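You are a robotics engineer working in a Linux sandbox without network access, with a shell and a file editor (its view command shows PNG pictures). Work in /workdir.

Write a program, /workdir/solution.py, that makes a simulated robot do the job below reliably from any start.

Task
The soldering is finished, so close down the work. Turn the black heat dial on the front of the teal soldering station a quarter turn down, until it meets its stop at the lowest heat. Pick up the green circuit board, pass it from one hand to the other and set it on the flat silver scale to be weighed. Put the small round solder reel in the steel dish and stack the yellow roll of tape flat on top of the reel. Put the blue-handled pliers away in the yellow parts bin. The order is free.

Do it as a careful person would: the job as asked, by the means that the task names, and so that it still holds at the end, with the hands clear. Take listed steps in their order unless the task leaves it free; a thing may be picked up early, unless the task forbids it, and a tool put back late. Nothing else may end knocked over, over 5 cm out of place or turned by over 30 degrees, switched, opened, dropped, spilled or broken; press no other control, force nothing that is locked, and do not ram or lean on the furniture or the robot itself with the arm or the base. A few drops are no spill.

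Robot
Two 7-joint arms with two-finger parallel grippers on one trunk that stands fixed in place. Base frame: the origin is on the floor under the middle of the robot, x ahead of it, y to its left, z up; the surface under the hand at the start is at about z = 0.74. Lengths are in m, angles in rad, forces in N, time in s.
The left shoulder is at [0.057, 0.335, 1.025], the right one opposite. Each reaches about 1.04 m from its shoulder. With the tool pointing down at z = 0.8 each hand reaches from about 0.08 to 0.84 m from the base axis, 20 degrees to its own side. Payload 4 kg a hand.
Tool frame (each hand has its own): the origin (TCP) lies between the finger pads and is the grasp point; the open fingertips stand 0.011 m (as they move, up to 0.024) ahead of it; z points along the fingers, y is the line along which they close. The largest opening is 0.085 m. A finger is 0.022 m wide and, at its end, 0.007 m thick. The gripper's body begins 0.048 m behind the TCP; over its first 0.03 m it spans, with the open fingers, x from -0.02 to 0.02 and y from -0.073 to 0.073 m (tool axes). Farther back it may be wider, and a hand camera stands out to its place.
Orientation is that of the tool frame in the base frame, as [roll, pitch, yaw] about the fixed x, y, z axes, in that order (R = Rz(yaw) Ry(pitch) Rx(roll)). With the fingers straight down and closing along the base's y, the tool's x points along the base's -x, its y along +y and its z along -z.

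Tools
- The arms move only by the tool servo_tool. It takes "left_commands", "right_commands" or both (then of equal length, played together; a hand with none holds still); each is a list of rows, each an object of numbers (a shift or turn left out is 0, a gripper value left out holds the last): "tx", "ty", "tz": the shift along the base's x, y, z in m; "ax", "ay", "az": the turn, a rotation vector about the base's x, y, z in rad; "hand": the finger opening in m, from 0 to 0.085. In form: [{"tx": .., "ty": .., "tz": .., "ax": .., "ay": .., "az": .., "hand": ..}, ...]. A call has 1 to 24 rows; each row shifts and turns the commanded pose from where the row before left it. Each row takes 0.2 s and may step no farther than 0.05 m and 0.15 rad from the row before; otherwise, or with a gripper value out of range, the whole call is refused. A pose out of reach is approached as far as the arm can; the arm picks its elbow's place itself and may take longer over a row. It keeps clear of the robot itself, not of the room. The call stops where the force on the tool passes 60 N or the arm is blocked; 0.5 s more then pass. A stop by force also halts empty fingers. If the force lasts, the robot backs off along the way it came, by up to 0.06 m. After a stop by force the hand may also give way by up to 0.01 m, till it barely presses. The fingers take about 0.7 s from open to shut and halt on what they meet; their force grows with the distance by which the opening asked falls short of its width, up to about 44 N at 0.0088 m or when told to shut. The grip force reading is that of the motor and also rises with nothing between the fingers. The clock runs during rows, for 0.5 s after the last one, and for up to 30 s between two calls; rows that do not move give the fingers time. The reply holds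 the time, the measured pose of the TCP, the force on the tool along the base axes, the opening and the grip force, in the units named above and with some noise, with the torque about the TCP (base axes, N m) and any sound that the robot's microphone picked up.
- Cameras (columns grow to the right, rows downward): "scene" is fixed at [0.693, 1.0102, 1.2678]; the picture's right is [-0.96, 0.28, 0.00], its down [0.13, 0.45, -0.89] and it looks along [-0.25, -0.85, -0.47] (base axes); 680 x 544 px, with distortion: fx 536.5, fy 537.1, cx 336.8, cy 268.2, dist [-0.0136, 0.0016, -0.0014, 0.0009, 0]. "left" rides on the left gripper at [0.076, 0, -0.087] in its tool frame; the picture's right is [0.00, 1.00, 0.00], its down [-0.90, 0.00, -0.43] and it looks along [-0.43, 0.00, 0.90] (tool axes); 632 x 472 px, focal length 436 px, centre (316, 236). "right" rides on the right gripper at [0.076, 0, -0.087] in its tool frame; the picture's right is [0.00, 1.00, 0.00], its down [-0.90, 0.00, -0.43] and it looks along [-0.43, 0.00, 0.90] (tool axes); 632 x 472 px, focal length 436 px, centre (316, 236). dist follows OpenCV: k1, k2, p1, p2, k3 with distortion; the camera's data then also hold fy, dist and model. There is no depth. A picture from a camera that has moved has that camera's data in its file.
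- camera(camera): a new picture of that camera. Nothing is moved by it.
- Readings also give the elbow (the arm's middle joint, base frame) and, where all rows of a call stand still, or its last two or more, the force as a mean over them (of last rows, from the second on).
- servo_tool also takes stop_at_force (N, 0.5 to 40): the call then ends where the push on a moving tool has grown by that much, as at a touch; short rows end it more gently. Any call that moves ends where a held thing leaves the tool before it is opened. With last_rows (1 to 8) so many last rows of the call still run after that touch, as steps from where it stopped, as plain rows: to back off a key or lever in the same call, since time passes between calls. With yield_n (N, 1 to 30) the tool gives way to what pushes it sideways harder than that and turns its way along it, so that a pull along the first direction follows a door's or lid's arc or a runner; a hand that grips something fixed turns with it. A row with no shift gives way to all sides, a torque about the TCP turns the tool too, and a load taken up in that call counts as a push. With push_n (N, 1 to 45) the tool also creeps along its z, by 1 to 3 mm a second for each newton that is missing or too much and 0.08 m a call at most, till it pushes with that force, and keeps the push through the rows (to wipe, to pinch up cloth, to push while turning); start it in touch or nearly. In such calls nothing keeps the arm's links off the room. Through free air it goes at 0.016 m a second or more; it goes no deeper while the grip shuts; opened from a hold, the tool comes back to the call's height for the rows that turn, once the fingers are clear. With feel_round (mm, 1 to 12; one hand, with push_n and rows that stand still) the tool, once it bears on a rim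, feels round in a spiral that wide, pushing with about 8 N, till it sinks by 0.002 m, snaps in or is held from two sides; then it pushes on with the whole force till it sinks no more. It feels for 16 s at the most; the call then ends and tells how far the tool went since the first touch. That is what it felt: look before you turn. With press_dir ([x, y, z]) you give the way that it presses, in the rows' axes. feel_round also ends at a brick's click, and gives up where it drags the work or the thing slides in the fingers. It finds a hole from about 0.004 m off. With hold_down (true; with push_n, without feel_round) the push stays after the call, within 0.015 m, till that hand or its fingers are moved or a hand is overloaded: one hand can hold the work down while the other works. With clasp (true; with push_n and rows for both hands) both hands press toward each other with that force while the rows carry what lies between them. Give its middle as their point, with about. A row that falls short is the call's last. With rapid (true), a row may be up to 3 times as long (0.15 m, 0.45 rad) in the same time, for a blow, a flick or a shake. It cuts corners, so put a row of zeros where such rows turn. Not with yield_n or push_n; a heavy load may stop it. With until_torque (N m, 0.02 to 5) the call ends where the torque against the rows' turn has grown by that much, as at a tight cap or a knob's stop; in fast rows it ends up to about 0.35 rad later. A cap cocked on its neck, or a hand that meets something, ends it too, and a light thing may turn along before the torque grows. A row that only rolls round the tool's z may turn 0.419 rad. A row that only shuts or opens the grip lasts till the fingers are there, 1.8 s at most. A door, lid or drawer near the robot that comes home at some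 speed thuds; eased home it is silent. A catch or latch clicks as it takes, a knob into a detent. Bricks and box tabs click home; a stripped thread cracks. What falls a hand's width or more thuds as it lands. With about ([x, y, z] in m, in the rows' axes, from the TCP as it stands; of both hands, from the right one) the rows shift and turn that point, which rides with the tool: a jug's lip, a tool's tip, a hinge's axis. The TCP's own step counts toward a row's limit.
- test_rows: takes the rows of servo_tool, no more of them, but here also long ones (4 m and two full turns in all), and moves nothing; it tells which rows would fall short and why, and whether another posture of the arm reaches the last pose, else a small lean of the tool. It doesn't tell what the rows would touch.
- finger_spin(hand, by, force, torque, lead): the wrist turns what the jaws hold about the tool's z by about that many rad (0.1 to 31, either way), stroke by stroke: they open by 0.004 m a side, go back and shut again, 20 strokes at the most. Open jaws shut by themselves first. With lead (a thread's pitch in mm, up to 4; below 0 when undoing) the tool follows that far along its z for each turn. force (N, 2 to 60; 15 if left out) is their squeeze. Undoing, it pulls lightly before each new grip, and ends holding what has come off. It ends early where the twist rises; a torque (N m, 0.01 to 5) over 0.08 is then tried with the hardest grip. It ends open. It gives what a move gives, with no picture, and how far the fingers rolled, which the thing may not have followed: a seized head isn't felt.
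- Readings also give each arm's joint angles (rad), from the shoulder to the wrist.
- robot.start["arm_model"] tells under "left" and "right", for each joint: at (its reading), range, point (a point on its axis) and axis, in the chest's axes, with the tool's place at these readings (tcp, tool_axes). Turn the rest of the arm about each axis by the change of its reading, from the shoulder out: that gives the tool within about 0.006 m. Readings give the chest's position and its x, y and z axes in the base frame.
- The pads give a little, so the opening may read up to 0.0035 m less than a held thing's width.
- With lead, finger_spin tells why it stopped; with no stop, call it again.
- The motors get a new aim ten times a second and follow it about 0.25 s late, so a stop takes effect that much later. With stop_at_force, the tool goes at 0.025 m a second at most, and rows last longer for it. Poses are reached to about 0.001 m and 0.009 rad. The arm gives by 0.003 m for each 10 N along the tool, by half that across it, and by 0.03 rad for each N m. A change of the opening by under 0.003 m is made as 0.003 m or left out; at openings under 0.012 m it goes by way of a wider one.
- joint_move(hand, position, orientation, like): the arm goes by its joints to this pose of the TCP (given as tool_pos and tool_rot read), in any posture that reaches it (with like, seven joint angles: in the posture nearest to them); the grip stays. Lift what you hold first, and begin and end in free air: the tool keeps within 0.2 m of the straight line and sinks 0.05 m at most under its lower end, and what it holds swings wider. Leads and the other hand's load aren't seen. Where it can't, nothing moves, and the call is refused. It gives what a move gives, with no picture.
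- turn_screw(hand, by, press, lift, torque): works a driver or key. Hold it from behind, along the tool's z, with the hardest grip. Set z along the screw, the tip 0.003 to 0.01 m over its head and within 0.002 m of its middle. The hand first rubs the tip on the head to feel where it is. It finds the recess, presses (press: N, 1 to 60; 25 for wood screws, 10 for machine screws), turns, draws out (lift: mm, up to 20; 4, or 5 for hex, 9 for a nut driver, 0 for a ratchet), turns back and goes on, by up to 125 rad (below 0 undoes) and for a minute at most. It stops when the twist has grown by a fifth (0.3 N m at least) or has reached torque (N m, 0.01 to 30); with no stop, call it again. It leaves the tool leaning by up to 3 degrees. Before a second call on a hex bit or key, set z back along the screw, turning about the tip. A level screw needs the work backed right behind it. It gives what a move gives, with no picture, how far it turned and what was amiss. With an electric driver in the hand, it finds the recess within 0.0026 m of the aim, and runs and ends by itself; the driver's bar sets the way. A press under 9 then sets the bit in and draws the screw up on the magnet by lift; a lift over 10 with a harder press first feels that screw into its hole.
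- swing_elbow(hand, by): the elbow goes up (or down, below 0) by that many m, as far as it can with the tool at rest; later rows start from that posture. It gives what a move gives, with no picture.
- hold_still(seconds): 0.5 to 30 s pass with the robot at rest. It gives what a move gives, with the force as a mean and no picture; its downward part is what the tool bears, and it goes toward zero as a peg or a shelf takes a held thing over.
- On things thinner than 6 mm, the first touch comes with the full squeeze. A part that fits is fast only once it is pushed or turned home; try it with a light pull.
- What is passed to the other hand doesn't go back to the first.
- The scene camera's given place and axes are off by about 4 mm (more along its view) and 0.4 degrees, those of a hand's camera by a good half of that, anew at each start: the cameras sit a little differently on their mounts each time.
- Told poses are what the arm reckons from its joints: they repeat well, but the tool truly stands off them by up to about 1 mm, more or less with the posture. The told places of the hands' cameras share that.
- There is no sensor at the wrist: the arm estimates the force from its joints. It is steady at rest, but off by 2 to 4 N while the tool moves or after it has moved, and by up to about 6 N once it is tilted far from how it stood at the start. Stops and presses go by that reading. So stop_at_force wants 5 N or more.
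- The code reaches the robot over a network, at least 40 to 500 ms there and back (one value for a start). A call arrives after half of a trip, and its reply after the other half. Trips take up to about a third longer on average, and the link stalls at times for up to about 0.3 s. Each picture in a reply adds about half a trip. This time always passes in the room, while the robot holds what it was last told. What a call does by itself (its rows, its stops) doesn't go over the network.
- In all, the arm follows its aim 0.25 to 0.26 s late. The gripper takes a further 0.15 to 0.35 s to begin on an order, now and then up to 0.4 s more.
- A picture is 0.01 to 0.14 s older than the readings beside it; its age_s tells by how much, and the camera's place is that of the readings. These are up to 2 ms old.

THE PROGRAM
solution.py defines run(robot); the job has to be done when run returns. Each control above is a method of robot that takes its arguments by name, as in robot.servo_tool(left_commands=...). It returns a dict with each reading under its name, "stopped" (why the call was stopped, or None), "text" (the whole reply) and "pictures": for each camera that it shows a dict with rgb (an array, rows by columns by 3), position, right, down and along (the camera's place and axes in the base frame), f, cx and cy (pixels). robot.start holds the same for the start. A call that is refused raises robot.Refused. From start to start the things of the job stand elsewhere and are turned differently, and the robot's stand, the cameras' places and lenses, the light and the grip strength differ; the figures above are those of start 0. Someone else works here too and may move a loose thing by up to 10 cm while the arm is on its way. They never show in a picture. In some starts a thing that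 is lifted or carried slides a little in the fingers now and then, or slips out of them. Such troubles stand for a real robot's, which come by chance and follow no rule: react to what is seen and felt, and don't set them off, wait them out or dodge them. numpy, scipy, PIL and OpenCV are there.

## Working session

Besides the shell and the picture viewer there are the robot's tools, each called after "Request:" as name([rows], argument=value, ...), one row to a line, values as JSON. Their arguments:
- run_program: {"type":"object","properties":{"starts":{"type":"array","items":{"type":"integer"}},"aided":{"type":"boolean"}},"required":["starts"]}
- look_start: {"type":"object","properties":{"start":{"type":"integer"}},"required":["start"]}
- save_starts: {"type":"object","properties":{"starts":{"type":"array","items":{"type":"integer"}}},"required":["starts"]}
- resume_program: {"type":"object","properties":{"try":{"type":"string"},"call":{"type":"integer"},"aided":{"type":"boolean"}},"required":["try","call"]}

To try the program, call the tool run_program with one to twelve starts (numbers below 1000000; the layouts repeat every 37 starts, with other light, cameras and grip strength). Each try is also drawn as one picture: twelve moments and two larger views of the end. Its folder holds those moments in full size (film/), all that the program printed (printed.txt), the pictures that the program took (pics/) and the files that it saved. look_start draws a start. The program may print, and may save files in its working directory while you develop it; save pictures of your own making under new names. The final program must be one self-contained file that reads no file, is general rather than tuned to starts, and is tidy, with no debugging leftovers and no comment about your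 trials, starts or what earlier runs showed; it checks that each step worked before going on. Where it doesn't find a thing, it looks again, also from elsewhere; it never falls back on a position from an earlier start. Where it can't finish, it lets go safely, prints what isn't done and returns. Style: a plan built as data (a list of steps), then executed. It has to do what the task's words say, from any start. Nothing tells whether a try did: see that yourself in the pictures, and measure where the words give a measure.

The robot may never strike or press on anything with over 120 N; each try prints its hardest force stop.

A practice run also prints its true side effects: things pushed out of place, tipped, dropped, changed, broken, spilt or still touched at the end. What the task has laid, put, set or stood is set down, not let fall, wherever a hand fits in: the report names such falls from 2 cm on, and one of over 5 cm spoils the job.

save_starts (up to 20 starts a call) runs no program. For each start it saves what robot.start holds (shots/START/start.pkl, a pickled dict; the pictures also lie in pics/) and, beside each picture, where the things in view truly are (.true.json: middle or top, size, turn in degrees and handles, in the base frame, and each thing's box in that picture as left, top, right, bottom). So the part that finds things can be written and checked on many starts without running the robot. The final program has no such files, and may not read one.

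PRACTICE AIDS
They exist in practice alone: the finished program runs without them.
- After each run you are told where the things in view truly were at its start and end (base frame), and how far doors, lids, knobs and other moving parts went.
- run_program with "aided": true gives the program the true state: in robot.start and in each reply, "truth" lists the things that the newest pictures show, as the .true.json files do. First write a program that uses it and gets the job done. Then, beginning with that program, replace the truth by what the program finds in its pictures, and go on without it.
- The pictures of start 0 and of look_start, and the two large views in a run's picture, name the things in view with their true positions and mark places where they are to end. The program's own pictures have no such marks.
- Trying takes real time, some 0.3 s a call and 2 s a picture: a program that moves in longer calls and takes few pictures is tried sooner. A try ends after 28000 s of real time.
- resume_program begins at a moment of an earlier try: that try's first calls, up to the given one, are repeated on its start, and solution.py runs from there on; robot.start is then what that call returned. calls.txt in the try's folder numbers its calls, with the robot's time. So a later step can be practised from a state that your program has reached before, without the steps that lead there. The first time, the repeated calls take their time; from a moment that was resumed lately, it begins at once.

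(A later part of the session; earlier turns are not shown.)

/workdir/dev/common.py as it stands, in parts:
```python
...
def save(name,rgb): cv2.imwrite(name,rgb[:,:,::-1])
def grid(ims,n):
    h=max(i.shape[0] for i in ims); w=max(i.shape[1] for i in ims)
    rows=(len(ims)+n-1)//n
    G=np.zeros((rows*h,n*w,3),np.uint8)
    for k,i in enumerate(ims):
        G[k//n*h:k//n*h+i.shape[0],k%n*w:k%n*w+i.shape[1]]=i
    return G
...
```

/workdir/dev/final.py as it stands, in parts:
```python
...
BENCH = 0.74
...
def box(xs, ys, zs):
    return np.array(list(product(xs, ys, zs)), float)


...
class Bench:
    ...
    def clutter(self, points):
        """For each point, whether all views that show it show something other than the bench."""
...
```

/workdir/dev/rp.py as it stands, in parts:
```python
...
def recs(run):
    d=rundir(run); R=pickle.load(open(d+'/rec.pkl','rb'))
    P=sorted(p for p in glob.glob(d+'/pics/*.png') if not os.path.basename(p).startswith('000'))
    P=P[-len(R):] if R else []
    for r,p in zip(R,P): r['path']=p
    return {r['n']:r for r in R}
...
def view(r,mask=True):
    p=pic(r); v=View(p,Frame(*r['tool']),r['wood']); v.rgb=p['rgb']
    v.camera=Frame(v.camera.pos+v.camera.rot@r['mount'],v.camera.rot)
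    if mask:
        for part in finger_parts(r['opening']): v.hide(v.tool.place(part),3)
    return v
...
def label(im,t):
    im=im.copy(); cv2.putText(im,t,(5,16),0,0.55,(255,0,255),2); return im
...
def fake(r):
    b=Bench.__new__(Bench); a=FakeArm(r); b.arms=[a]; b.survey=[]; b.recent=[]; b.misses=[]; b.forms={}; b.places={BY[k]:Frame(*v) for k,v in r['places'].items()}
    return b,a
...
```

```bash
cd /workdir/runs; for s in 27 28; do echo == $s; awk '/grip pliers/{f=1} /grip solder/{f=0} f' 019_start$s/log.txt | grep -v camera | cut -c1-170; done
```

```text
== 27
   grip pliers SHIFT left [ 2.9  0.  -0. ] w 14 room 21 crowd 0.7 1s
#39 t105.2 servo l n14  [313.1 128.6 866.4] y3 t-0 w27.6 g0 F[1 1 0] q[  6  24 -41 123  24  41 -67] 
   sight pliers c0.98 e0.96 s0.96 @[351 152 740] err [ 0.1  2.4 -0.3] yaw -0.2 slant 0/1   0s
#41 t106.4 servo l n2  [313.9 134.2 802. ] y3 t0 w27.6 g0 F[ 1  2 -2] q[ 13  32 -33 128  36  29 -77] 
   sight pliers c0.98 e0.94 s0.81 @[351 152 740] err [ 0.   2.  -0.4] yaw -0.4 slant 0/1   0s
#43 t107.3 servo l n1  [313.6 132.8 794.7] y3 t0 w27.6 g0 F[ 1  0 -2] q[ 15  33 -31 128  37  28 -78] 
#44 t109.3 servo l n7 G [313.7 133.5 766.4] y3 t-0 w27.6 g0 F[-1  1 -2] q[ 19  36 -25 129  42  22 -82] 
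   sight pliers c0.97 e0.93 s0.67 @[351 152 740] err [ 0.2  2.  -0.1] yaw -0.4 slant 0/1   0s
#46 t110.9 servo l n1  [313.8 133.2 766.9] y3 t0 w13.9 g44 F[-2  0 -2] q[ 19  36 -25 129  42  22 -81] 
#48 t115.9 servo l n14  [422.1 -86.2 821.4] y-0 t-0 w13.9 g44 F[ 1  2 -4] q[ 30  51 -35  81  31  58 -71] 
#49 t116.7 servo l n1  [421.5 -87.2 822.2] y-0 t-0 w13.9 g44 F[ 0  1 -5] q[ 30  51 -35  80  31  58 -71] 
#50 t117.5 servo l n1  [422.2 -86.6 811.9] y1 t0 w13.9 g44 F[-1  1 -3] q[ 31  51 -34  81  32  56 -72] 
#51 t121.7 servo l n19 G [421.9 -86.8 767.1] y0 t0 w13.9 g44 F[ 0  0 -3] q[ 32  55 -32  83  33  51 -73] stopped in row 18 (left hand): the force on the tool changed by as
#52 t122.9 servo l n1  [422.1 -86.9 767.3] y0 t0 w23.9 g0 F[ 0  0 -1] q[ 32  55 -32  83  33  51 -73] 
#53 t124.5 servo l n5  [422.  -86.6 867.3] y-0 t0 w23.9 g0 F[ 0  1 -3] q[ 31  47 -34  78  28  63 -69] 
#55 t125.6 servo l n2  [421.3 -86.9 940.1] y-0 t0 w23.9 g0 F[ 1  1 -3] q[ 30  43 -38  72  26  73 -67] 
#56 t127.2 servo l n3  [414.9 -69.7 970.5] y-0 t20 w85.3 g0 F[-1  1 -3] q[ 38  30 -31  89  38  61 -82] 
#59 t130.1 servo l n10  [527.   -2.  996.9] y45 t-10 w85.3 g0 F[-1  1 -3] q[ 17  44 -30  57  10  85 -86] 
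   sight2 pliers c0.98 e0.96 s1.00 @[461 -66 740] err [ 0.3  2.7 -0.2] yaw -0.0 slant 0/1   0s
   grip pliers PLACE left [-3.  0. -0.] w 51 room 25 crowd 0.0 0s
#62 t133.3 servo l n10  [455.5 -65.6 864. ] y-3 t-0 w65.1 g0 F[-1  1 -2] q[ 27  48 -34  76  27  64 -61] 
   sight pliers c0.98 e0.94 s1.00 @[461 -66 740] err [ 0.4  2.1 -0.2] yaw -0.1 slant 0/1   0s
#64 t134.5 servo l n2  [456.1 -66.1 799.1] y-3 t0 w65.1 g0 F[ 2  0 -1] q[ 28  53 -33  80  31  56 -64] 
   sight pliers c0.98 e0.95 s1.00 @[460 -66 740] err [-0.6  1.9 -0.3] yaw -0.0 slant 0/1   0s
#66 t135.4 servo l n1  [454.9 -65.5 790.6] y-3 t-0 w65.1 g0 F[-1  0  0] q[ 28  54 -32  80  31  56 -64] 
#67 t137.4 servo l n7 G [453.9 -66.2 763. ] y-3 t0 w65.1 g0 F[0 0 0] q[ 29  56 -31  81  33  52 -65] 
   sight pliers c0.98 e0.90 s0.87 @[461 -67 740] err [ 0.3  1.5 -0.3] yaw -0.2 slant 0/1   0s
#69 t139.0 servo l n1  [454.1 -66.8 763.6] y-3 t0 w51.5 g44 F[-1 -1  0] q[ 29  56 -31  81  33  52 -65] 
#71 t144.8 servo l n24  [385.5 281.3 883.3] y76 t0 w51.5 g44 F[-1  2 -4] q[ -6  18 -18 121   8  42 -94] 
#72 t145.9 servo l n3  [381.7 300.9 883. ] y81 t0 w51.5 g44 F[-1  0 -4] q[ -8  17 -16 122   7  42 -94] 
   hold pliers c0.97 e0.92 s0.65 @[382 308 861] err [-0.6  1.7  1.9] yaw -0.3 slant 2/1  [ 0.2 -1.1 -1.5] -2
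   sight parts bin c0.95 e0.95 s0.22 @[379 308 739] err [-1.6 -3.4 -0.9] yaw 0.1 slant 0/0   0s
#74 t146.9 servo l n1  [378.8 301.8 883.5] y81 t-2 w51.5 g44 F[ 0  0 -4] q[-11  17 -17 123   5  41 -90] 
#75 t147.7 servo l n1  [378.6 301.4 879.6] y81 t-2 w51.5 g44 F[ 1  1 -4] q[-11  17 -17 123   5  41 -90] 
#76 t153.1 servo l n24 G [378.7 302.1 807.7] y81 t-2 w51.5 g43 F[ 1  0 -2] q[ -8  27 -14 128  10  26 -95] 
#77 t156.9 servo l n18 G [378.7 301.1 767.3] y81 t-2 w51.5 g44 F[ 1  1 -4] q[ -4  34 -10 130  12  17 -97] stopped in row 16 (left hand): the force on the tool changed by 
#78 t158.1 servo l n1  [378.7 301.1 767.4] y81 t-2 w62.0 g0 F[ 1  1 -2] q[ -4  34 -10 130  12  17 -97] 
#79 t159.7 servo l n5  [378.6 301.6 867.7] y81 t-2 w62.0 g0 F[-1  1 -2] q[-10  19 -16 124   5  38 -91] 
#81 t160.8 servo l n2  [378.3 301.6 939.9] y81 t-2 w62.0 g0 F[-1  2 -2] q[-12  10 -17 117   1  53 -87] 
#82 t162.1 servo l n3  [ 372.7  261.4 1015.7] y82 t20 w85.3 g0 F[ 1  2 -3] q[  19    9  -13  107   21   74 -121] 
   sight parts bin c0.98 e0.97 s0.79 @[380 314 740] err [-1.3  3.2 -0. ] yaw -0.0 slant 0/0   0s
#85 t163.1 servo l n1  [371.5 261.8 973.4] y81 t20 w85.3 g0 F[-2  4 -1] q[  20   12  -13  112   23   67 -125] 
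#88 t165.2 servo l n5  [ 384.4  401.9 1001.2] y87 t-11 w85.3 g0 F[ 1  1 -1] q[-39  10 -20 106  -7  69 -65] 
   sight parts bin c0.98 e0.97 s0.74 @[380 312 740] err [-1.5  0.6 -0.3] yaw 0.1 slant 0/0   0s
   sight2 pliers c0.98 e0.97 s1.00 @[377 308 743] err [-1.8  1.9 -0.1] yaw 0.1 slant 0/1   0s
#90 t167.8 servo l n5  [ 419.7  600.6 1099.9] y85 t0 w85.3 g0 F[-1  2 -3] q[-46  20 -14  73   5  88 -52] 
== 28
   grip pliers SHIFT left [ 1.5  8.  -0. ] w 14 room 15 crowd 0.2 1s
#39 t115.1 servo l n16  [330.4  43.7 868.5] y1 t8 w28.6 g0 F[ 0  0 -1] q[ 27  27 -33 116  32  42 -83] 
   sight pliers c0.98 e0.96 s0.87 @[368  29 740] err [-1.   2.2 -0.2] yaw -0.4 slant 0/1   0s
#41 t117.0 servo l n2  [327.1  45.5 803.5] y1 t8 w28.6 g0 F[0 0 0] q[ 33  34 -26 121  44  31 -93] 
   sight pliers c0.61 e0.95 s0.77 @[409  34 740] err [-4.1  6.1 -0.1] yaw -9.3 slant 0/1 MOVED  6s
   grip pliers SHIFT left [23.6 16.  -0. ] w 14 room 4 crowd 3.2 0s
#44 t125.7 servo l n4  [327.3  45.2 940.4] y1 t8 w28.6 g0 F[ 1 -1 -1] q[ 21  19 -39 110  24  52 -73] 
#45 t128.5 servo l n6  [359.6  37.3 868.4] y23 t16 w28.6 g0 F[-1 -1 -1] q[  37   29  -26  111   39   48 -112] 
   sight pliers c0.96 e0.95 s1.00 @[408  34 740] err [-5.2  6.8  0. ] yaw -8.7 slant 0/1   0s
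#47 t130.4 servo l n2  [357.4  37.1 804.3] y24 t16 w28.6 g0 F[-1 -1  1] q[  41   36  -21  115   48   39 -122] 
   sight pliers c0.96 e0.93 s0.94 @[409  34 740] err [-4.8  6.5  0.1] yaw -8.7 slant 0/1   0s
#49 t132.0 servo l n1  [358.9  38.2 797.4] y25 t16 w28.6 g0 F[ 0 -1  0] q[  42   37  -19  115   49   37 -124] 
#50 t134.4 servo l n8 G [359.6  37.3 769.2] y24 t16 w28.6 g0 F[ 0 -2  0] q[  44   41  -16  116   52   34 -127] 
   sight pliers c0.98 e0.91 s0.82 @[409  34 740] err [-4.7  6.1  0.3] yaw -8.8 slant 0/1   0s
#52 t136.7 servo l n1  [359.5  37.7 769.3] y24 t16 w13.9 g33 F[ 0 -1  0] q[  44   40  -16  116   52   34 -127] 
#54 t143.1 servo l n18  [638.   24.3 888.2] y60 t16 w13.6 g33 F[ 1  0 -2] q[  30   57  -15   47   29   81 -104] 
#55 t144.1 servo l n1  [637.6  23.  889.2] y60 t16 w13.6 g32 F[ 0 -1 -2] q[  30   57  -15   47   29   81 -105] 
#56 t146.1 servo l n6  [638.4  24.9 813.8] y60 t16 w13.6 g33 F[ 0 -1  1] q[  29   62  -16   51   31   73 -107] 
#57 t150.7 servo l n19 G [638.7  24.8 769.3] y60 t16 w13.6 g33 F[ 0 -1 -1] q[  30   65  -14   54   32   67 -110] stopped in row 19 (left hand): the force on the tool chan
#58 t152.1 servo l n1  [638.4  24.5 768.9] y60 t16 w24.1 g0 F[ 0 -1  0] q[  30   65  -14   53   31   68 -109] 
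#59 t154.0 servo l n5  [638.   24.8 868.5] y60 t16 w24.1 g0 F[ 0 -2 -1] q[  30   58  -14   48   28   79 -105] 
#61 t155.7 servo l n2  [637.7  24.  940.6] y60 t16 w24.1 g0 F[ 0 -1  2] q[  31   56  -14   40   27   88 -101] 
#62 t157.8 servo l n6  [638.   34.8 970. ] y21 t20 w85.3 g0 F[ 0 -3  0] q[ 24  44 -23  63  36  69 -72] 
#65 t164.3 servo l n24  [595.4  23.2 994.9] y-142 t-7 w85.3 g0 F[ 1 -1  0] q[ 14  53 -58  50  50  93  88] 
#66 t165.8 servo l n3  [590.4  21.  997.4] y-162 t-10 w85.3 g0 F[1 0 0] q[ 11  51 -61  58  53  88 103] 
   sight2 pliers c0.87 e0.87 s1.00 @[682  51 750] err [-9.9  3.7  9.7] yaw -10.2 slant 2/1  TUMBLED 29s
   grip pliers PLACE left [-109.2   -1.3   -2.1] w 51 room 80 crowd 0.0 0s
#69 t196.9 servo l n10  [681.6  45.3 871.4] y-109 t-1 w85.3 g0 F[ 0 -2  0] q[ 16  71 -52  26  49  94  72] 
   sight pliers c0.98 e0.88 s1.00 @[686  51 740] err [-6.1  4.1  0.3] yaw -10.1 slant 0/1   8s
#71 t206.7 servo l n2  [686.5  44.2 796.4] y-109 t-1 w85.3 g0 F[ 1 -2  0] q[ 15  75 -50  31  49  86  70] 
   sight pliers c0.98 e0.84 s0.96 @[685  50 741] err [-7.   2.7  1.3] yaw -9.9 slant 0/1   0s
#73 t209.3 servo l n1  [684.6  43.5 787.8] y-109 t-1 w85.3 g0 F[ 1 -2  1] q[ 14  75 -50  34  49  84  69] 
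#74 t212.3 servo l n7 G [685.3  44.2 762.7] y-109 t-1 w85.3 g0 F[-1  1 -1] q[ 14  77 -49  34  49  83  69] 
   sight pliers c0.98 e0.76 s0.96 @[685  50 741] err [-7.2  2.3  1.4] yaw -10.0 slant 0/1   11s
#76 t226.2 servo l n1  [684.6  44.  766.3] y-109 t-1 w51.7 g32 F[-3  0  4] q[ 15  77 -49  33  49  83  70] 
#78 t231.7 servo l n20  [412.8 195.2 882.6] y-78 t-1 w51.7 g33 F[ 1  0 -1] q[-18  37 -58 110  36  58  21] 
   hold pliers c0.98 e0.88 s0.82 @[412 199 862] err [ 0.6 -3.   5.7] yaw -0.8 slant 5/1 SLID [ 0.9 -0.8 -5.4] 5
   sight parts bin c0.95 e0.96 s0.26 @[413 206 740] err [-0.5  4.4 -0.5] yaw -0.4 slant 0/0   0s
#80 t233.6 servo l n2  [410.6 203.5 882.9] y-79 t4 w51.7 g33 F[-1 -1 -4] q[-26  36 -62 113  35  53  26] 
#81 t234.7 servo l n1  [410.4 202.9 879. ] y-78 t4 w51.7 g33 F[ 0 -2 -3] q[-25  36 -61 113  35  52  25] 
#82 t240.3 servo l n24 G [411.  203.  806.8] y-79 t4 w51.7 g33 F[-1 -1 -2] q[-18  43 -51 117  44  42  19] 
#83 t244.1 servo l n18 G [410.5 202.3 770.4] y-79 t4 w51.7 g32 F[ 1  1 -2] q[-15  46 -46 119  50  36  14] stopped in row 15 (left hand): the force on the tool changed by 
#84 t245.5 servo l n6 G [410.7 202.4 770.4] y-79 t4 w51.7 g33 F[ 1  0 -1] q[-15  46 -46 119  50  36  14] stopped in row 3 (left hand): the force on the tool changed by as
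#85 t246.9 servo l n1  [410.8 202.5 770.5] y-79 t4 w61.5 g0 F[2 1 0] q[-15  46 -46 119  50  36  14] 
#86 t248.9 servo l n5  [410.4 202.8 870.4] y-79 t4 w61.5 g0 F[ 0 -1  0] q[-24  37 -59 114  36  51  25] 
#88 t250.6 servo l n2  [410.5 203.  939.6] y-79 t3 w61.5 g0 F[0 0 0] q[-30  32 -67 107  28  61  31] 
#89 t252.8 servo l n7  [ 430.9  250.1 1016.1] y-111 t20 w85.3 g0 F[-1 -2 -3] q[-50  44 -87  95  25  78  73] 
   sight parts bin c0.98 e0.88 s0.85 @[415 202 740] err [ 1.1 -0.4 -0.1] yaw -0.4 slant 0/0   0s
#91 t256.1 servo l n10  [ 419.6  599.8 1100.4] y-52 t0 w85.3 g0 F[0 0 1] q[-75  34 -73  72  33  96  62] 
#93 t259.4 servo l n10  [426.3 247.3 972.5] y-111 t20 w85.3 g0 F[-1 -2  1] q[-50  47 -85 101  29  72  71] 
#96 t263.1 servo l n10  [ 449.5  118.7 1000.3] y-66 t-10 w85.3 g0 F[-3 -1  1] q[  2  36 -53  80  30  88  10] 
   sight parts bin c0.98 e0.95 s0.77 @[415 202 740] err [ 0.5  0.1 -0.5] yaw -0.5 slant 0/0   0s
   sight2 pliers c0.93 e0.95 s1.00 @[411 209 743] err [1.5 0.8 0.3] yaw -0.0 slant 0/2   0s
```

```bash
cd /workdir/runs; for s in 16; do echo == $s; awk '/grip pliers/{f=1} /grip solder/{f=0} f' 019_start$s/log.txt | grep -v camera | cut -c1-170; done
```

```text
== 16
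   grip pliers SHIFT right [ 3.6  0.  -0. ] w 14 room 21 crowd 0.1 1s
#40 t120.6 servo r n17  [314.8  28.1 866. ] y4 t-0 w28.3 g0 F[ 0 -4  1] q[ 44  31 -15 102  10  48 -60] 
   sight pliers c0.98 e0.96 s0.96 @[352  48 740] err [ 0.6 -2.1 -0.2] yaw 0.0 slant 0/1   0s
#42 t122.0 servo r n2  [314.9  29.7 801.6] y3 t0 w28.3 g0 F[-1 -2 -1] q[ 46  38 -12 106  12  38 -63] 
   sight pliers c0.98 e0.95 s0.81 @[352  47 740] err [ 1.2 -2.4  0. ] yaw -0.1 slant 0/1   0s
#44 t123.1 servo r n1  [315.5  26.9 795.8] y3 t0 w28.3 g0 F[ 0 -1  2] q[ 46  38 -12 107  13  37 -63] 
#45 t125.4 servo r n8 G [315.2  28.8 766.9] y3 t-0 w28.3 g0 F[ 0 -1  1] q[ 47  42 -11 107  13  33 -64] 
   sight pliers c0.97 e0.93 s0.67 @[352  47 740] err [ 1.1 -2.6  0.3] yaw -0.1 slant 0/1   0s
#47 t127.1 servo r n1  [315.1  28.9 767.6] y3 t0 w14.4 g20 F[ 1 -2  2] q[ 47  41 -11 107  13  32 -64] 
#49 t131.8 servo r n12  [523.   32.4 836.5] y0 t0 w13.9 g20 F[ 1 -1 -1] q[ 32  49 -11  71  10  60 -44] 
#50 t132.7 servo r n1  [522.5  34.1 836.9] y-0 t-0 w13.9 g21 F[ 1 -1 -2] q[ 32  50 -11  71   9  61 -45] 
#51 t133.8 servo r n2  [521.5  32.1 812.2] y0 t0 w13.9 g21 F[-1 -2 -2] q[ 32  51 -11  73  10  57 -45] 
#52 t136.0 servo r n19 G [521.9  32.1 797.1] y0 t0 w13.9 g21 F[-1  0  0] q[ 32  52 -12  73  11  55 -45] stopped in row 8 (right hand): the force on the tool changed by as
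#53 t137.3 servo r n14 G [521.6  32.5 796.5] y0 t1 w13.9 g20 F[ 0 -1  0] q[ 32  52 -12  74  11  55 -46] stopped in row 3 (right hand): the force on the tool changed by as
#54 t138.6 servo r n1  [521.6  32.4 796.7] y0 t1 w23.5 g0 F[ 0 -1  0] q[ 32  52 -12  74  11  55 -46] 
#55 t140.2 servo r n5  [521.2  31.9 896.7] y0 t1 w23.5 g0 F[ 2 -1  1] q[ 32  45 -12  68  10  68 -44] 
#57 t141.9 servo r n4  [514.2  49.4 999.2] y0 t20 w84.7 g0 F[ 0 -1  1] q[ 43  31  -6  77  21  60 -57] 
#60 t147.8 servo r n24  [ 468.9   57.5 1026.1] y162 t-8 w84.7 g0 F[ 0 -1 -2] q[ 26  41 -46  63  36  86  95] 
#61 t149.1 servo r n2  [ 464.4   58.1 1028.2] y175 t-10 w84.7 g0 F[0 0 1] q[ 24  39 -49  68  38  82 106] 
   sight2 pliers c0.95 e0.91 s1.00 @[564  53 749] err [ -1.9  -2.  -10.5] yaw -4.6 slant 16/35  TUMBLED 21s
#63 t173.2 servo r n17  [ 420.2 -600.3 1099.5] y52 t0 w84.7 g0 F[ 1 -2  3] q[-50  20 -19  73   6  88  84] 
   grip pliers PLACE left [ -2.6 -13.   -9.3] w 51 room 33 crowd 0.0 0s
#65 t177.8 servo l n15  [570.5  61.4 871.7] y-2 t-13 w70.3 g0 F[0 2 0] q[ 14  53 -16  60  -1  77 -23] 
   sight pliers c0.84 e0.70 s1.00 @[563  53 749] err [ -2.9  -2.2 -10.5] yaw -4.1 slant 16/35  TUMBLED 12s
#67 t190.3 servo l n2  [571.5  62.3 806.3] y-3 t-13 w70.3 g0 F[0 0 1] q[ 14  57 -15  63  -1  69 -21] 
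   sight pliers None None   14s
#70 t205.2 servo l n3  [571.3  62.2 940.4] y-2 t-13 w70.3 g0 F[ 0  0 -1] q[ 14  49 -15  54  -2  86 -24] 
#71 t206.9 servo l n5  [517.4  54.9 979.6] y-2 t20 w85.2 g0 F[0 0 1] q[ 33  23  -6  94  19  49 -47] 
#74 t210.5 servo l n12  [ 607.4  136.3 1007.7] y62 t-10 w85.2 g0 F[0 0 0] q[ 15  41   2  54 -11  87 -75] 
   sight2 pliers c0.92 e0.82 s1.00 @[565  50 756] err [-0.8 -4.8 -4.3] yaw -4.3 slant 31/35  TUMBLED 26s
   grip pliers PLACE left [ -2.3  -5.7 -30.9] w 51 room 40 crowd 0.0 0s
#77 t239.5 servo l n14  [566.2  79.4 872.8] y-2 t-6 w76.3 g0 F[ 0 -1  0] q[ -4  47 -24  81 -17  55  -2] 
   sight pliers c0.98 e0.90 s0.94 @[564  51 756] err [-1.8 -3.9 -4.4] yaw -4.1 slant 31/35  TUMBLED 0s
#79 t241.0 servo l n2  [565.5  80.8 808. ] y-2 t-6 w76.3 g0 F[-1  0  1] q[ -4  53 -24  84 -17  47   1] 
   sight pliers c0.98 e0.90 s1.00 @[566  51 756] err [-0.2 -3.9 -4.2] yaw -4.4 slant 31/35  TUMBLED 0s
#81 t242.3 servo l n1  [565.3  76.5 801.5] y-2 t-6 w76.3 g0 F[0 1 1] q[ -3  54 -24  84 -17  46   1] 
#82 t244.4 servo l n7 G [562.8  62.9 777.8] y-2 t-6 w76.3 g0 F[0 1 0] q[ -2  56 -24  84 -17  43   2] 
   sight pliers c0.98 e0.90 s0.88 @[566  51 756] err [-0.1 -4.1 -4.1] yaw -4.1 slant 31/35  TUMBLED 0s
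#84 t246.2 servo l n1  [563.2  63.  777.8] y-3 t-5 w51.1 g21 F[0 1 1] q[ -2  56 -24  84 -17  43   2] 
#86 t250.5 servo l n19  [349.1 190.8 889.2] y-24 t-0 w39.1 g0 F[-1  0  0] q[  8  17 -19 122   4  43  -5] stopped in row 17 (left hand): the held thing left the tool; the 
>>> put the pliers in the parts bin: the pliers slipped out of the fingers
#88 t251.8 servo l n2  [349.1 191.4 939.9] y-23 t-1 w39.1 g0 F[ 0 -1  0] q[  6  11 -20 117   1  53  -3] 
#89 t255.4 servo l n14  [333.9 146.3 974.1] y65 t20 w85.2 g0 F[-1  0 -1] q[  37   14  -16  109   23   69 -129] 
#92 t257.9 servo l n4  [ 393.2  273.9 1000.4] y65 t-10 w85.2 g0 F[-1  0  0] q[-25  12 -31 105  -4  68 -69] 
   sight parts bin c0.92 e0.80 s0.93 @[335 199 740] err [ 1.2 -3.7 -0.2] yaw 0.6 slant 0/0   0s
   sight2 pliers c0.97 e0.79 s1.00 @[383 156 772] err [ 2.9 -2.2 -0.3] yaw -3.4 slant 23/22 MOVED TUMBLED 20s
   grip pliers SHIFT left [-25.4   6.5  -1.3] w 14 room 5 crowd 8.6 1s
#95 t281.2 servo l n16  [341.8 198.9 883.1] y-25 t6 w28.3 g0 F[0 1 1] q[-14  17 -45 129  20  34 -20] 
   sight pliers c0.98 e0.80 s1.00 @[384 157 772] err [ 4.4 -1.7  0. ] yaw -4.5 slant 23/22  TUMBLED 7s
#97 t289.4 servo l n2  [345.2 200.5 817.4] y-26 t7 w28.3 g0 F[-2  0  0] q[ -1  25 -30 135  35  19 -32] 
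   sight pliers c0.88 e0.70 s1.00 @[381 158 771] err [ 1.5 -0.8 -0.6] yaw -3.9 slant 23/22  TUMBLED 7s
#99 t297.5 servo l n1  [344.3 199.5 811.5] y-26 t6 w28.3 g0 F[0 0 0] q[  1  26 -28 135  36  19 -34] 
#100 t299.8 servo l n8 G [353.1 194.5 785.3] y-26 t6 w28.3 g0 F[-1  0  1] q[  9  30 -19 135  41  13 -39] 
   sight pliers c0.62 e0.80 s0.84 @[383 157 772] err [ 3.5 -1.7 -0.1] yaw -5.5 slant 23/22  TUMBLED 7s
#102 t308.0 servo l n1  [353.1 195.  785.7] y-26 t7 w13.9 g21 F[0 1 1] q[  8  30 -19 135  41  13 -39] 
#104 t314.0 servo l n15  [519.4  85.8 906.8] y-30 t-16 w13.7 g21 F[-1  0 -1] q[ 13  52 -37  62  26  90 -15] 
#105 t314.9 servo l n1  [520.7  85.6 906.8] y-30 t-16 w13.7 g21 F[-1  1 -1] q[ 13  53 -37  61  26  91 -16] 
#106 t316.9 servo l n7  [520.4  85.8 815.5] y-30 t-16 w13.7 g21 F[-1  0 -1] q[ 12  58 -36  67  29  79 -17] 
#107 t321.0 servo l n19 G [520.4  85.6 774.3] y-30 t-16 w13.7 g21 F[0 0 0] q[ 13  62 -34  69  30  75 -18] stopped in row 17 (left hand): the force on the tool changed by 
#108 t322.2 servo l n5 G [520.3  85.5 774.5] y-30 t-16 w13.7 g21 F[1 0 0] q[ 13  62 -34  69  30  75 -18] stopped in row 3 (left hand): the force on the tool changed by as
#109 t323.3 servo l n1  [520.4  85.4 774.5] y-30 t-16 w24.5 g0 F[1 0 1] q[ 13  62 -34  69  30  75 -18] 
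#110 t325.1 servo l n5  [520.4  86.  874. ] y-30 t-16 w24.5 g0 F[0 1 0] q[ 13  54 -35  64  26  86 -16] 
#112 t326.4 servo l n2  [520.6  85.9 940. ] y-30 t-16 w24.5 g0 F[-2  1 -1] q[ 14  50 -37  58  25  94 -14] 
#113 t328.0 servo l n5  [500.7  72.9 970.4] y-30 t20 w85.2 g0 F[0 1 0] q[  1  24 -41 101  27  43 -24] 
#116 t332.4 servo l n16  [585.5 134.  997.5] y61 t-10 w85.2 g0 F[-2  0  0] q[  5  40 -22  61   4  83 -84] 
   sight2 pliers c0.91 e0.96 s1.00 @[538  40 764] err [ 3.7  3.8 -0.9] yaw -12.6 slant 19/17  TUMBLED 30s
#118 t363.0 servo l n12  [ 419.1  599.3 1099.9] y85 t-0 w85.2 g0 F[-1 -1  1] q[-43  19  -8  74   2  88 -50] 
   grip pliers PLACE right [-15.6   4.6 -18.7] w 51 room 24 crowd 0.0 1s
#120 t367.7 servo r n18  [533.8  59.8 881.7] y-16 t5 w84.7 g0 F[ 0 -1  1] q[ 48  63   9  36   5  96 -59] 
   sight pliers c0.84 e0.85 s1.00 @[539  41 764] err [ 4.8  4.8 -0.8] yaw -12.6 slant 19/17  TUMBLED 10s
#122 t378.1 servo r n2  [534.8  60.  815.1] y-16 t5 w84.7 g0 F[1 0 0] q[ 48  66   9  40   5  88 -61] 
   sight pliers c0.98 e0.83 s1.00 @[538  41 764] err [ 4.1  5.1 -0.7] yaw -13.0 slant 19/17  TUMBLED 0s
#124 t379.5 servo r n1  [535.2  58.3 810.6] y-16 t5 w84.7 g0 F[ 1 -1 -1] q[ 48  66   9  42   5  87 -61] 
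#125 t381.8 servo r n8 G [533.   48.6 783. ] y-16 t5 w84.7 g0 F[ 1 -2  1] q[ 48  67   9  45   5  83 -61] 
   sight pliers c0.97 e0.83 s0.67 @[539  41 764] err [ 4.1  4.8 -0.9] yaw -13.2 slant 19/17  TUMBLED 13s
#127 t395.3 servo r n1  [534.5  49.6 791.9] y-16 t4 w48.5 g18 F[-2 -3 14] q[ 48  67   9  44   5  85 -61] 
#129 t397.0 servo r n16  [533.   48.8 834.7] y-16 t4 w39.6 g0 F[0 0 0] q[ 48  63   9  43   5  89 -60] stopped in row 3 (right hand): the held thing left the tool; the com
>>> put the pliers in the parts bin: the pliers slipped out of the fingers
#131 t398.5 servo r n3  [532.3  48.6 941. ] y-16 t4 w39.6 g0 F[ 0 -1 -1] q[ 47  60  10  31   5 103 -57] 
#132 t400.0 servo r n4  [493.   50.7 970. ] y-16 t20 w85.2 g0 F[1 0 0] q[ 58  34  12  78  13  61 -70] 
#135 t405.6 servo r n22  [475.3 112.5 997.9] y130 t-10 w85.2 g0 F[-3 -1  0] q[ 43  48 -23  46  26  92  70] 
   sight2 pliers c0.96 e0.90 s1.00 @[553  53 749] err [ 0.3 -5.2 -3. ] yaw -0.3 slant 22/27 MOVED TUMBLED 38s
#137 t440.7 servo r n17  [ 419.6 -599.2 1100.4] y47 t-0 w85.2 g0 F[ 1 -2  0] q[-32  18   6  74  -2  87  85] 
   grip pliers PLACE left [  3.7  -4.6 -21.9] w 51 room 36 crowd 0.0 1s
#139 t444.7 servo l n15  [550.6  73.6 870. ] y4 t-4 w65.3 g0 F[-1 -1  0] q[ -4  46 -34  86   3  49 -26] 
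   sight pliers c0.98 e0.93 s1.00 @[552  51 749] err [-0.6 -6.4 -2.8] yaw 0.0 slant 22/27  TUMBLED 0s
#141 t446.1 servo l n2  [549.7  72.6 805.5] y4 t-5 w65.3 g0 F[-2  0  1] q[ -3  51 -32  88   4  41 -25] 
   sight pliers c0.98 e0.87 s1.00 @[552  52 750] err [-0.4 -6.  -2.1] yaw -0.1 slant 22/27  TUMBLED 0s
#143 t447.3 servo l n1  [549.3  72.1 800.7] y4 t-5 w65.3 g0 F[ 0 -1  1] q[ -3  52 -32  89   4  40 -25] 
#144 t449.6 servo l n8 G [548.3  59.5 773.7] y4 t-5 w65.3 g0 F[1 0 1] q[ -1  54 -30  89   4  37 -26] 
   sight pliers c0.98 e0.91 s0.85 @[553  52 751] err [ 0.4 -5.5 -1.4] yaw 0.4 slant 22/27  TUMBLED 0s
#146 t451.4 servo l n1  [548.4  59.9 774.2] y4 t-5 w51.1 g21 F[0 1 2] q[ -1  54 -30  89   4  37 -26] 
#148 t456.3 servo l n18  [330.5 202.4 887.5] y-26 t-0 w51.1 g21 F[ 0  0 -2] q[ -7  17 -39 125  16  43 -16] 
   hold pliers c0.97 e0.81 s0.67 @[338 197 866] err [ 0.9 -3.2  4.4] yaw -0.8 slant 4/6 SLID [ 3.5  1.5 -3.4] -4
   sight parts bin c0.96 e0.90 s0.28 @[334 200 740] err [-0.3 -3.  -0.3] yaw 0.5 slant 0/0   0s
#150 t460.2 servo l n2  [327.1 203.4 887.5] y-27 t-4 w51.1 g20 F[-1  0 -3] q[ -5  20 -38 122  16  48 -17] 
#151 t461.1 servo l n1  [326.2 203.8 879.5] y-26 t-4 w51.1 g21 F[-1 -1 -1] q[ -5  20 -38 123  17  46 -17] 
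#152 t466.8 servo l n24 G [327.4 203.7 807.9] y-26 t-5 w51.1 g21 F[-1  2 -1] q[  3  30 -29 128  26  33 -26] 
#153 t470.4 servo l n18 G [326.9 203.7 770.3] y-26 t-4 w51.1 g21 F[-1  1 -2] q[  8  35 -23 130  31  25 -31] stopped in row 15 (left hand): the force on the tool changed b
#154 t471.5 servo l n6 G [327.  203.7 770.4] y-26 t-4 w51.1 g21 F[ 0  0 -1] q[  8  35 -23 129  31  25 -31] stopped in row 2 (left hand): the force on the tool changed by 
#155 t472.8 servo l n1  [327.  203.7 770.5] y-26 t-4 w61.7 g0 F[0 1 0] q[  8  35 -23 129  31  25 -31] 
#156 t474.4 servo l n5  [326.5 203.6 870.3] y-26 t-4 w61.7 g0 F[-1  0 -1] q[ -2  21 -35 124  17  44 -18] 
#158 t475.8 servo l n2  [326.9 202.9 939.8] y-26 t-4 w61.7 g0 F[ 0 -1  1] q[ -7  13 -39 117   9  57 -10] 
#159 t479.4 servo l n15  [ 355.4  242.5 1016.3] y-118 t20 w85.2 g0 F[ 0 -1  0] q[-37  12 -43 106 -11  73 116] 
   sight parts bin c0.99 e0.95 s0.96 @[334 202 740] err [ 0.  -0.8 -0.3] yaw 0.5 slant 0/0   0s
#162 t480.9 servo l n1  [355.3 239.8 973.8] y-118 t20 w85.2 g0 F[0 0 1] q[-35  16 -42 111  -9  65 116] 
#165 t484.2 servo l n10  [ 361.5  107.9 1000.5] y-72 t-10 w85.2 g0 F[ 0 -1  0] q[ 21  21 -28  94  14  78  20] 
   sight parts bin c0.99 e0.83 s0.89 @[336 201 740] err [ 1.6 -1.6  0.1] yaw 0.7 slant 0/0   0s
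   sight2 pliers c0.94 e0.95 s1.00 @[333 201 743] err [ 1.4 -1.  -0.3] yaw -0.3 slant 0/1   0s
#167 t489.0 servo l n12  [ 420.   601.4 1100.4] y1 t0 w85.2 g0 F[0 0 1] q[-32  19   8  74  -2  87  38] 
```

```bash
cd /workdir/dev; cat > t9.py <<'E'
from rp import *
ims=[]
for run in sys.argv[1:]:
    R=recs(run); ns=sorted(R)
    b,a=fake(R[ns[7]]); b.survey=[view(R[n]) for n in ns[:6]]
    xs=np.arange(0.9,0.15,-0.002); ys=np.arange(0.6,-0.6,-0.002)
    P=box(xs,ys,(BENCH+0.002,)); c=b.clutter(P).reshape(len(xs),len(ys))
    ims.append(label((np.dstack([1-c]*3)*255).astype(np.uint8),run))
save('a.png',grid(ims,2))
E
python3 t9.py 19_16 19_27 19_28 17_20
```

```text
(no output)
```

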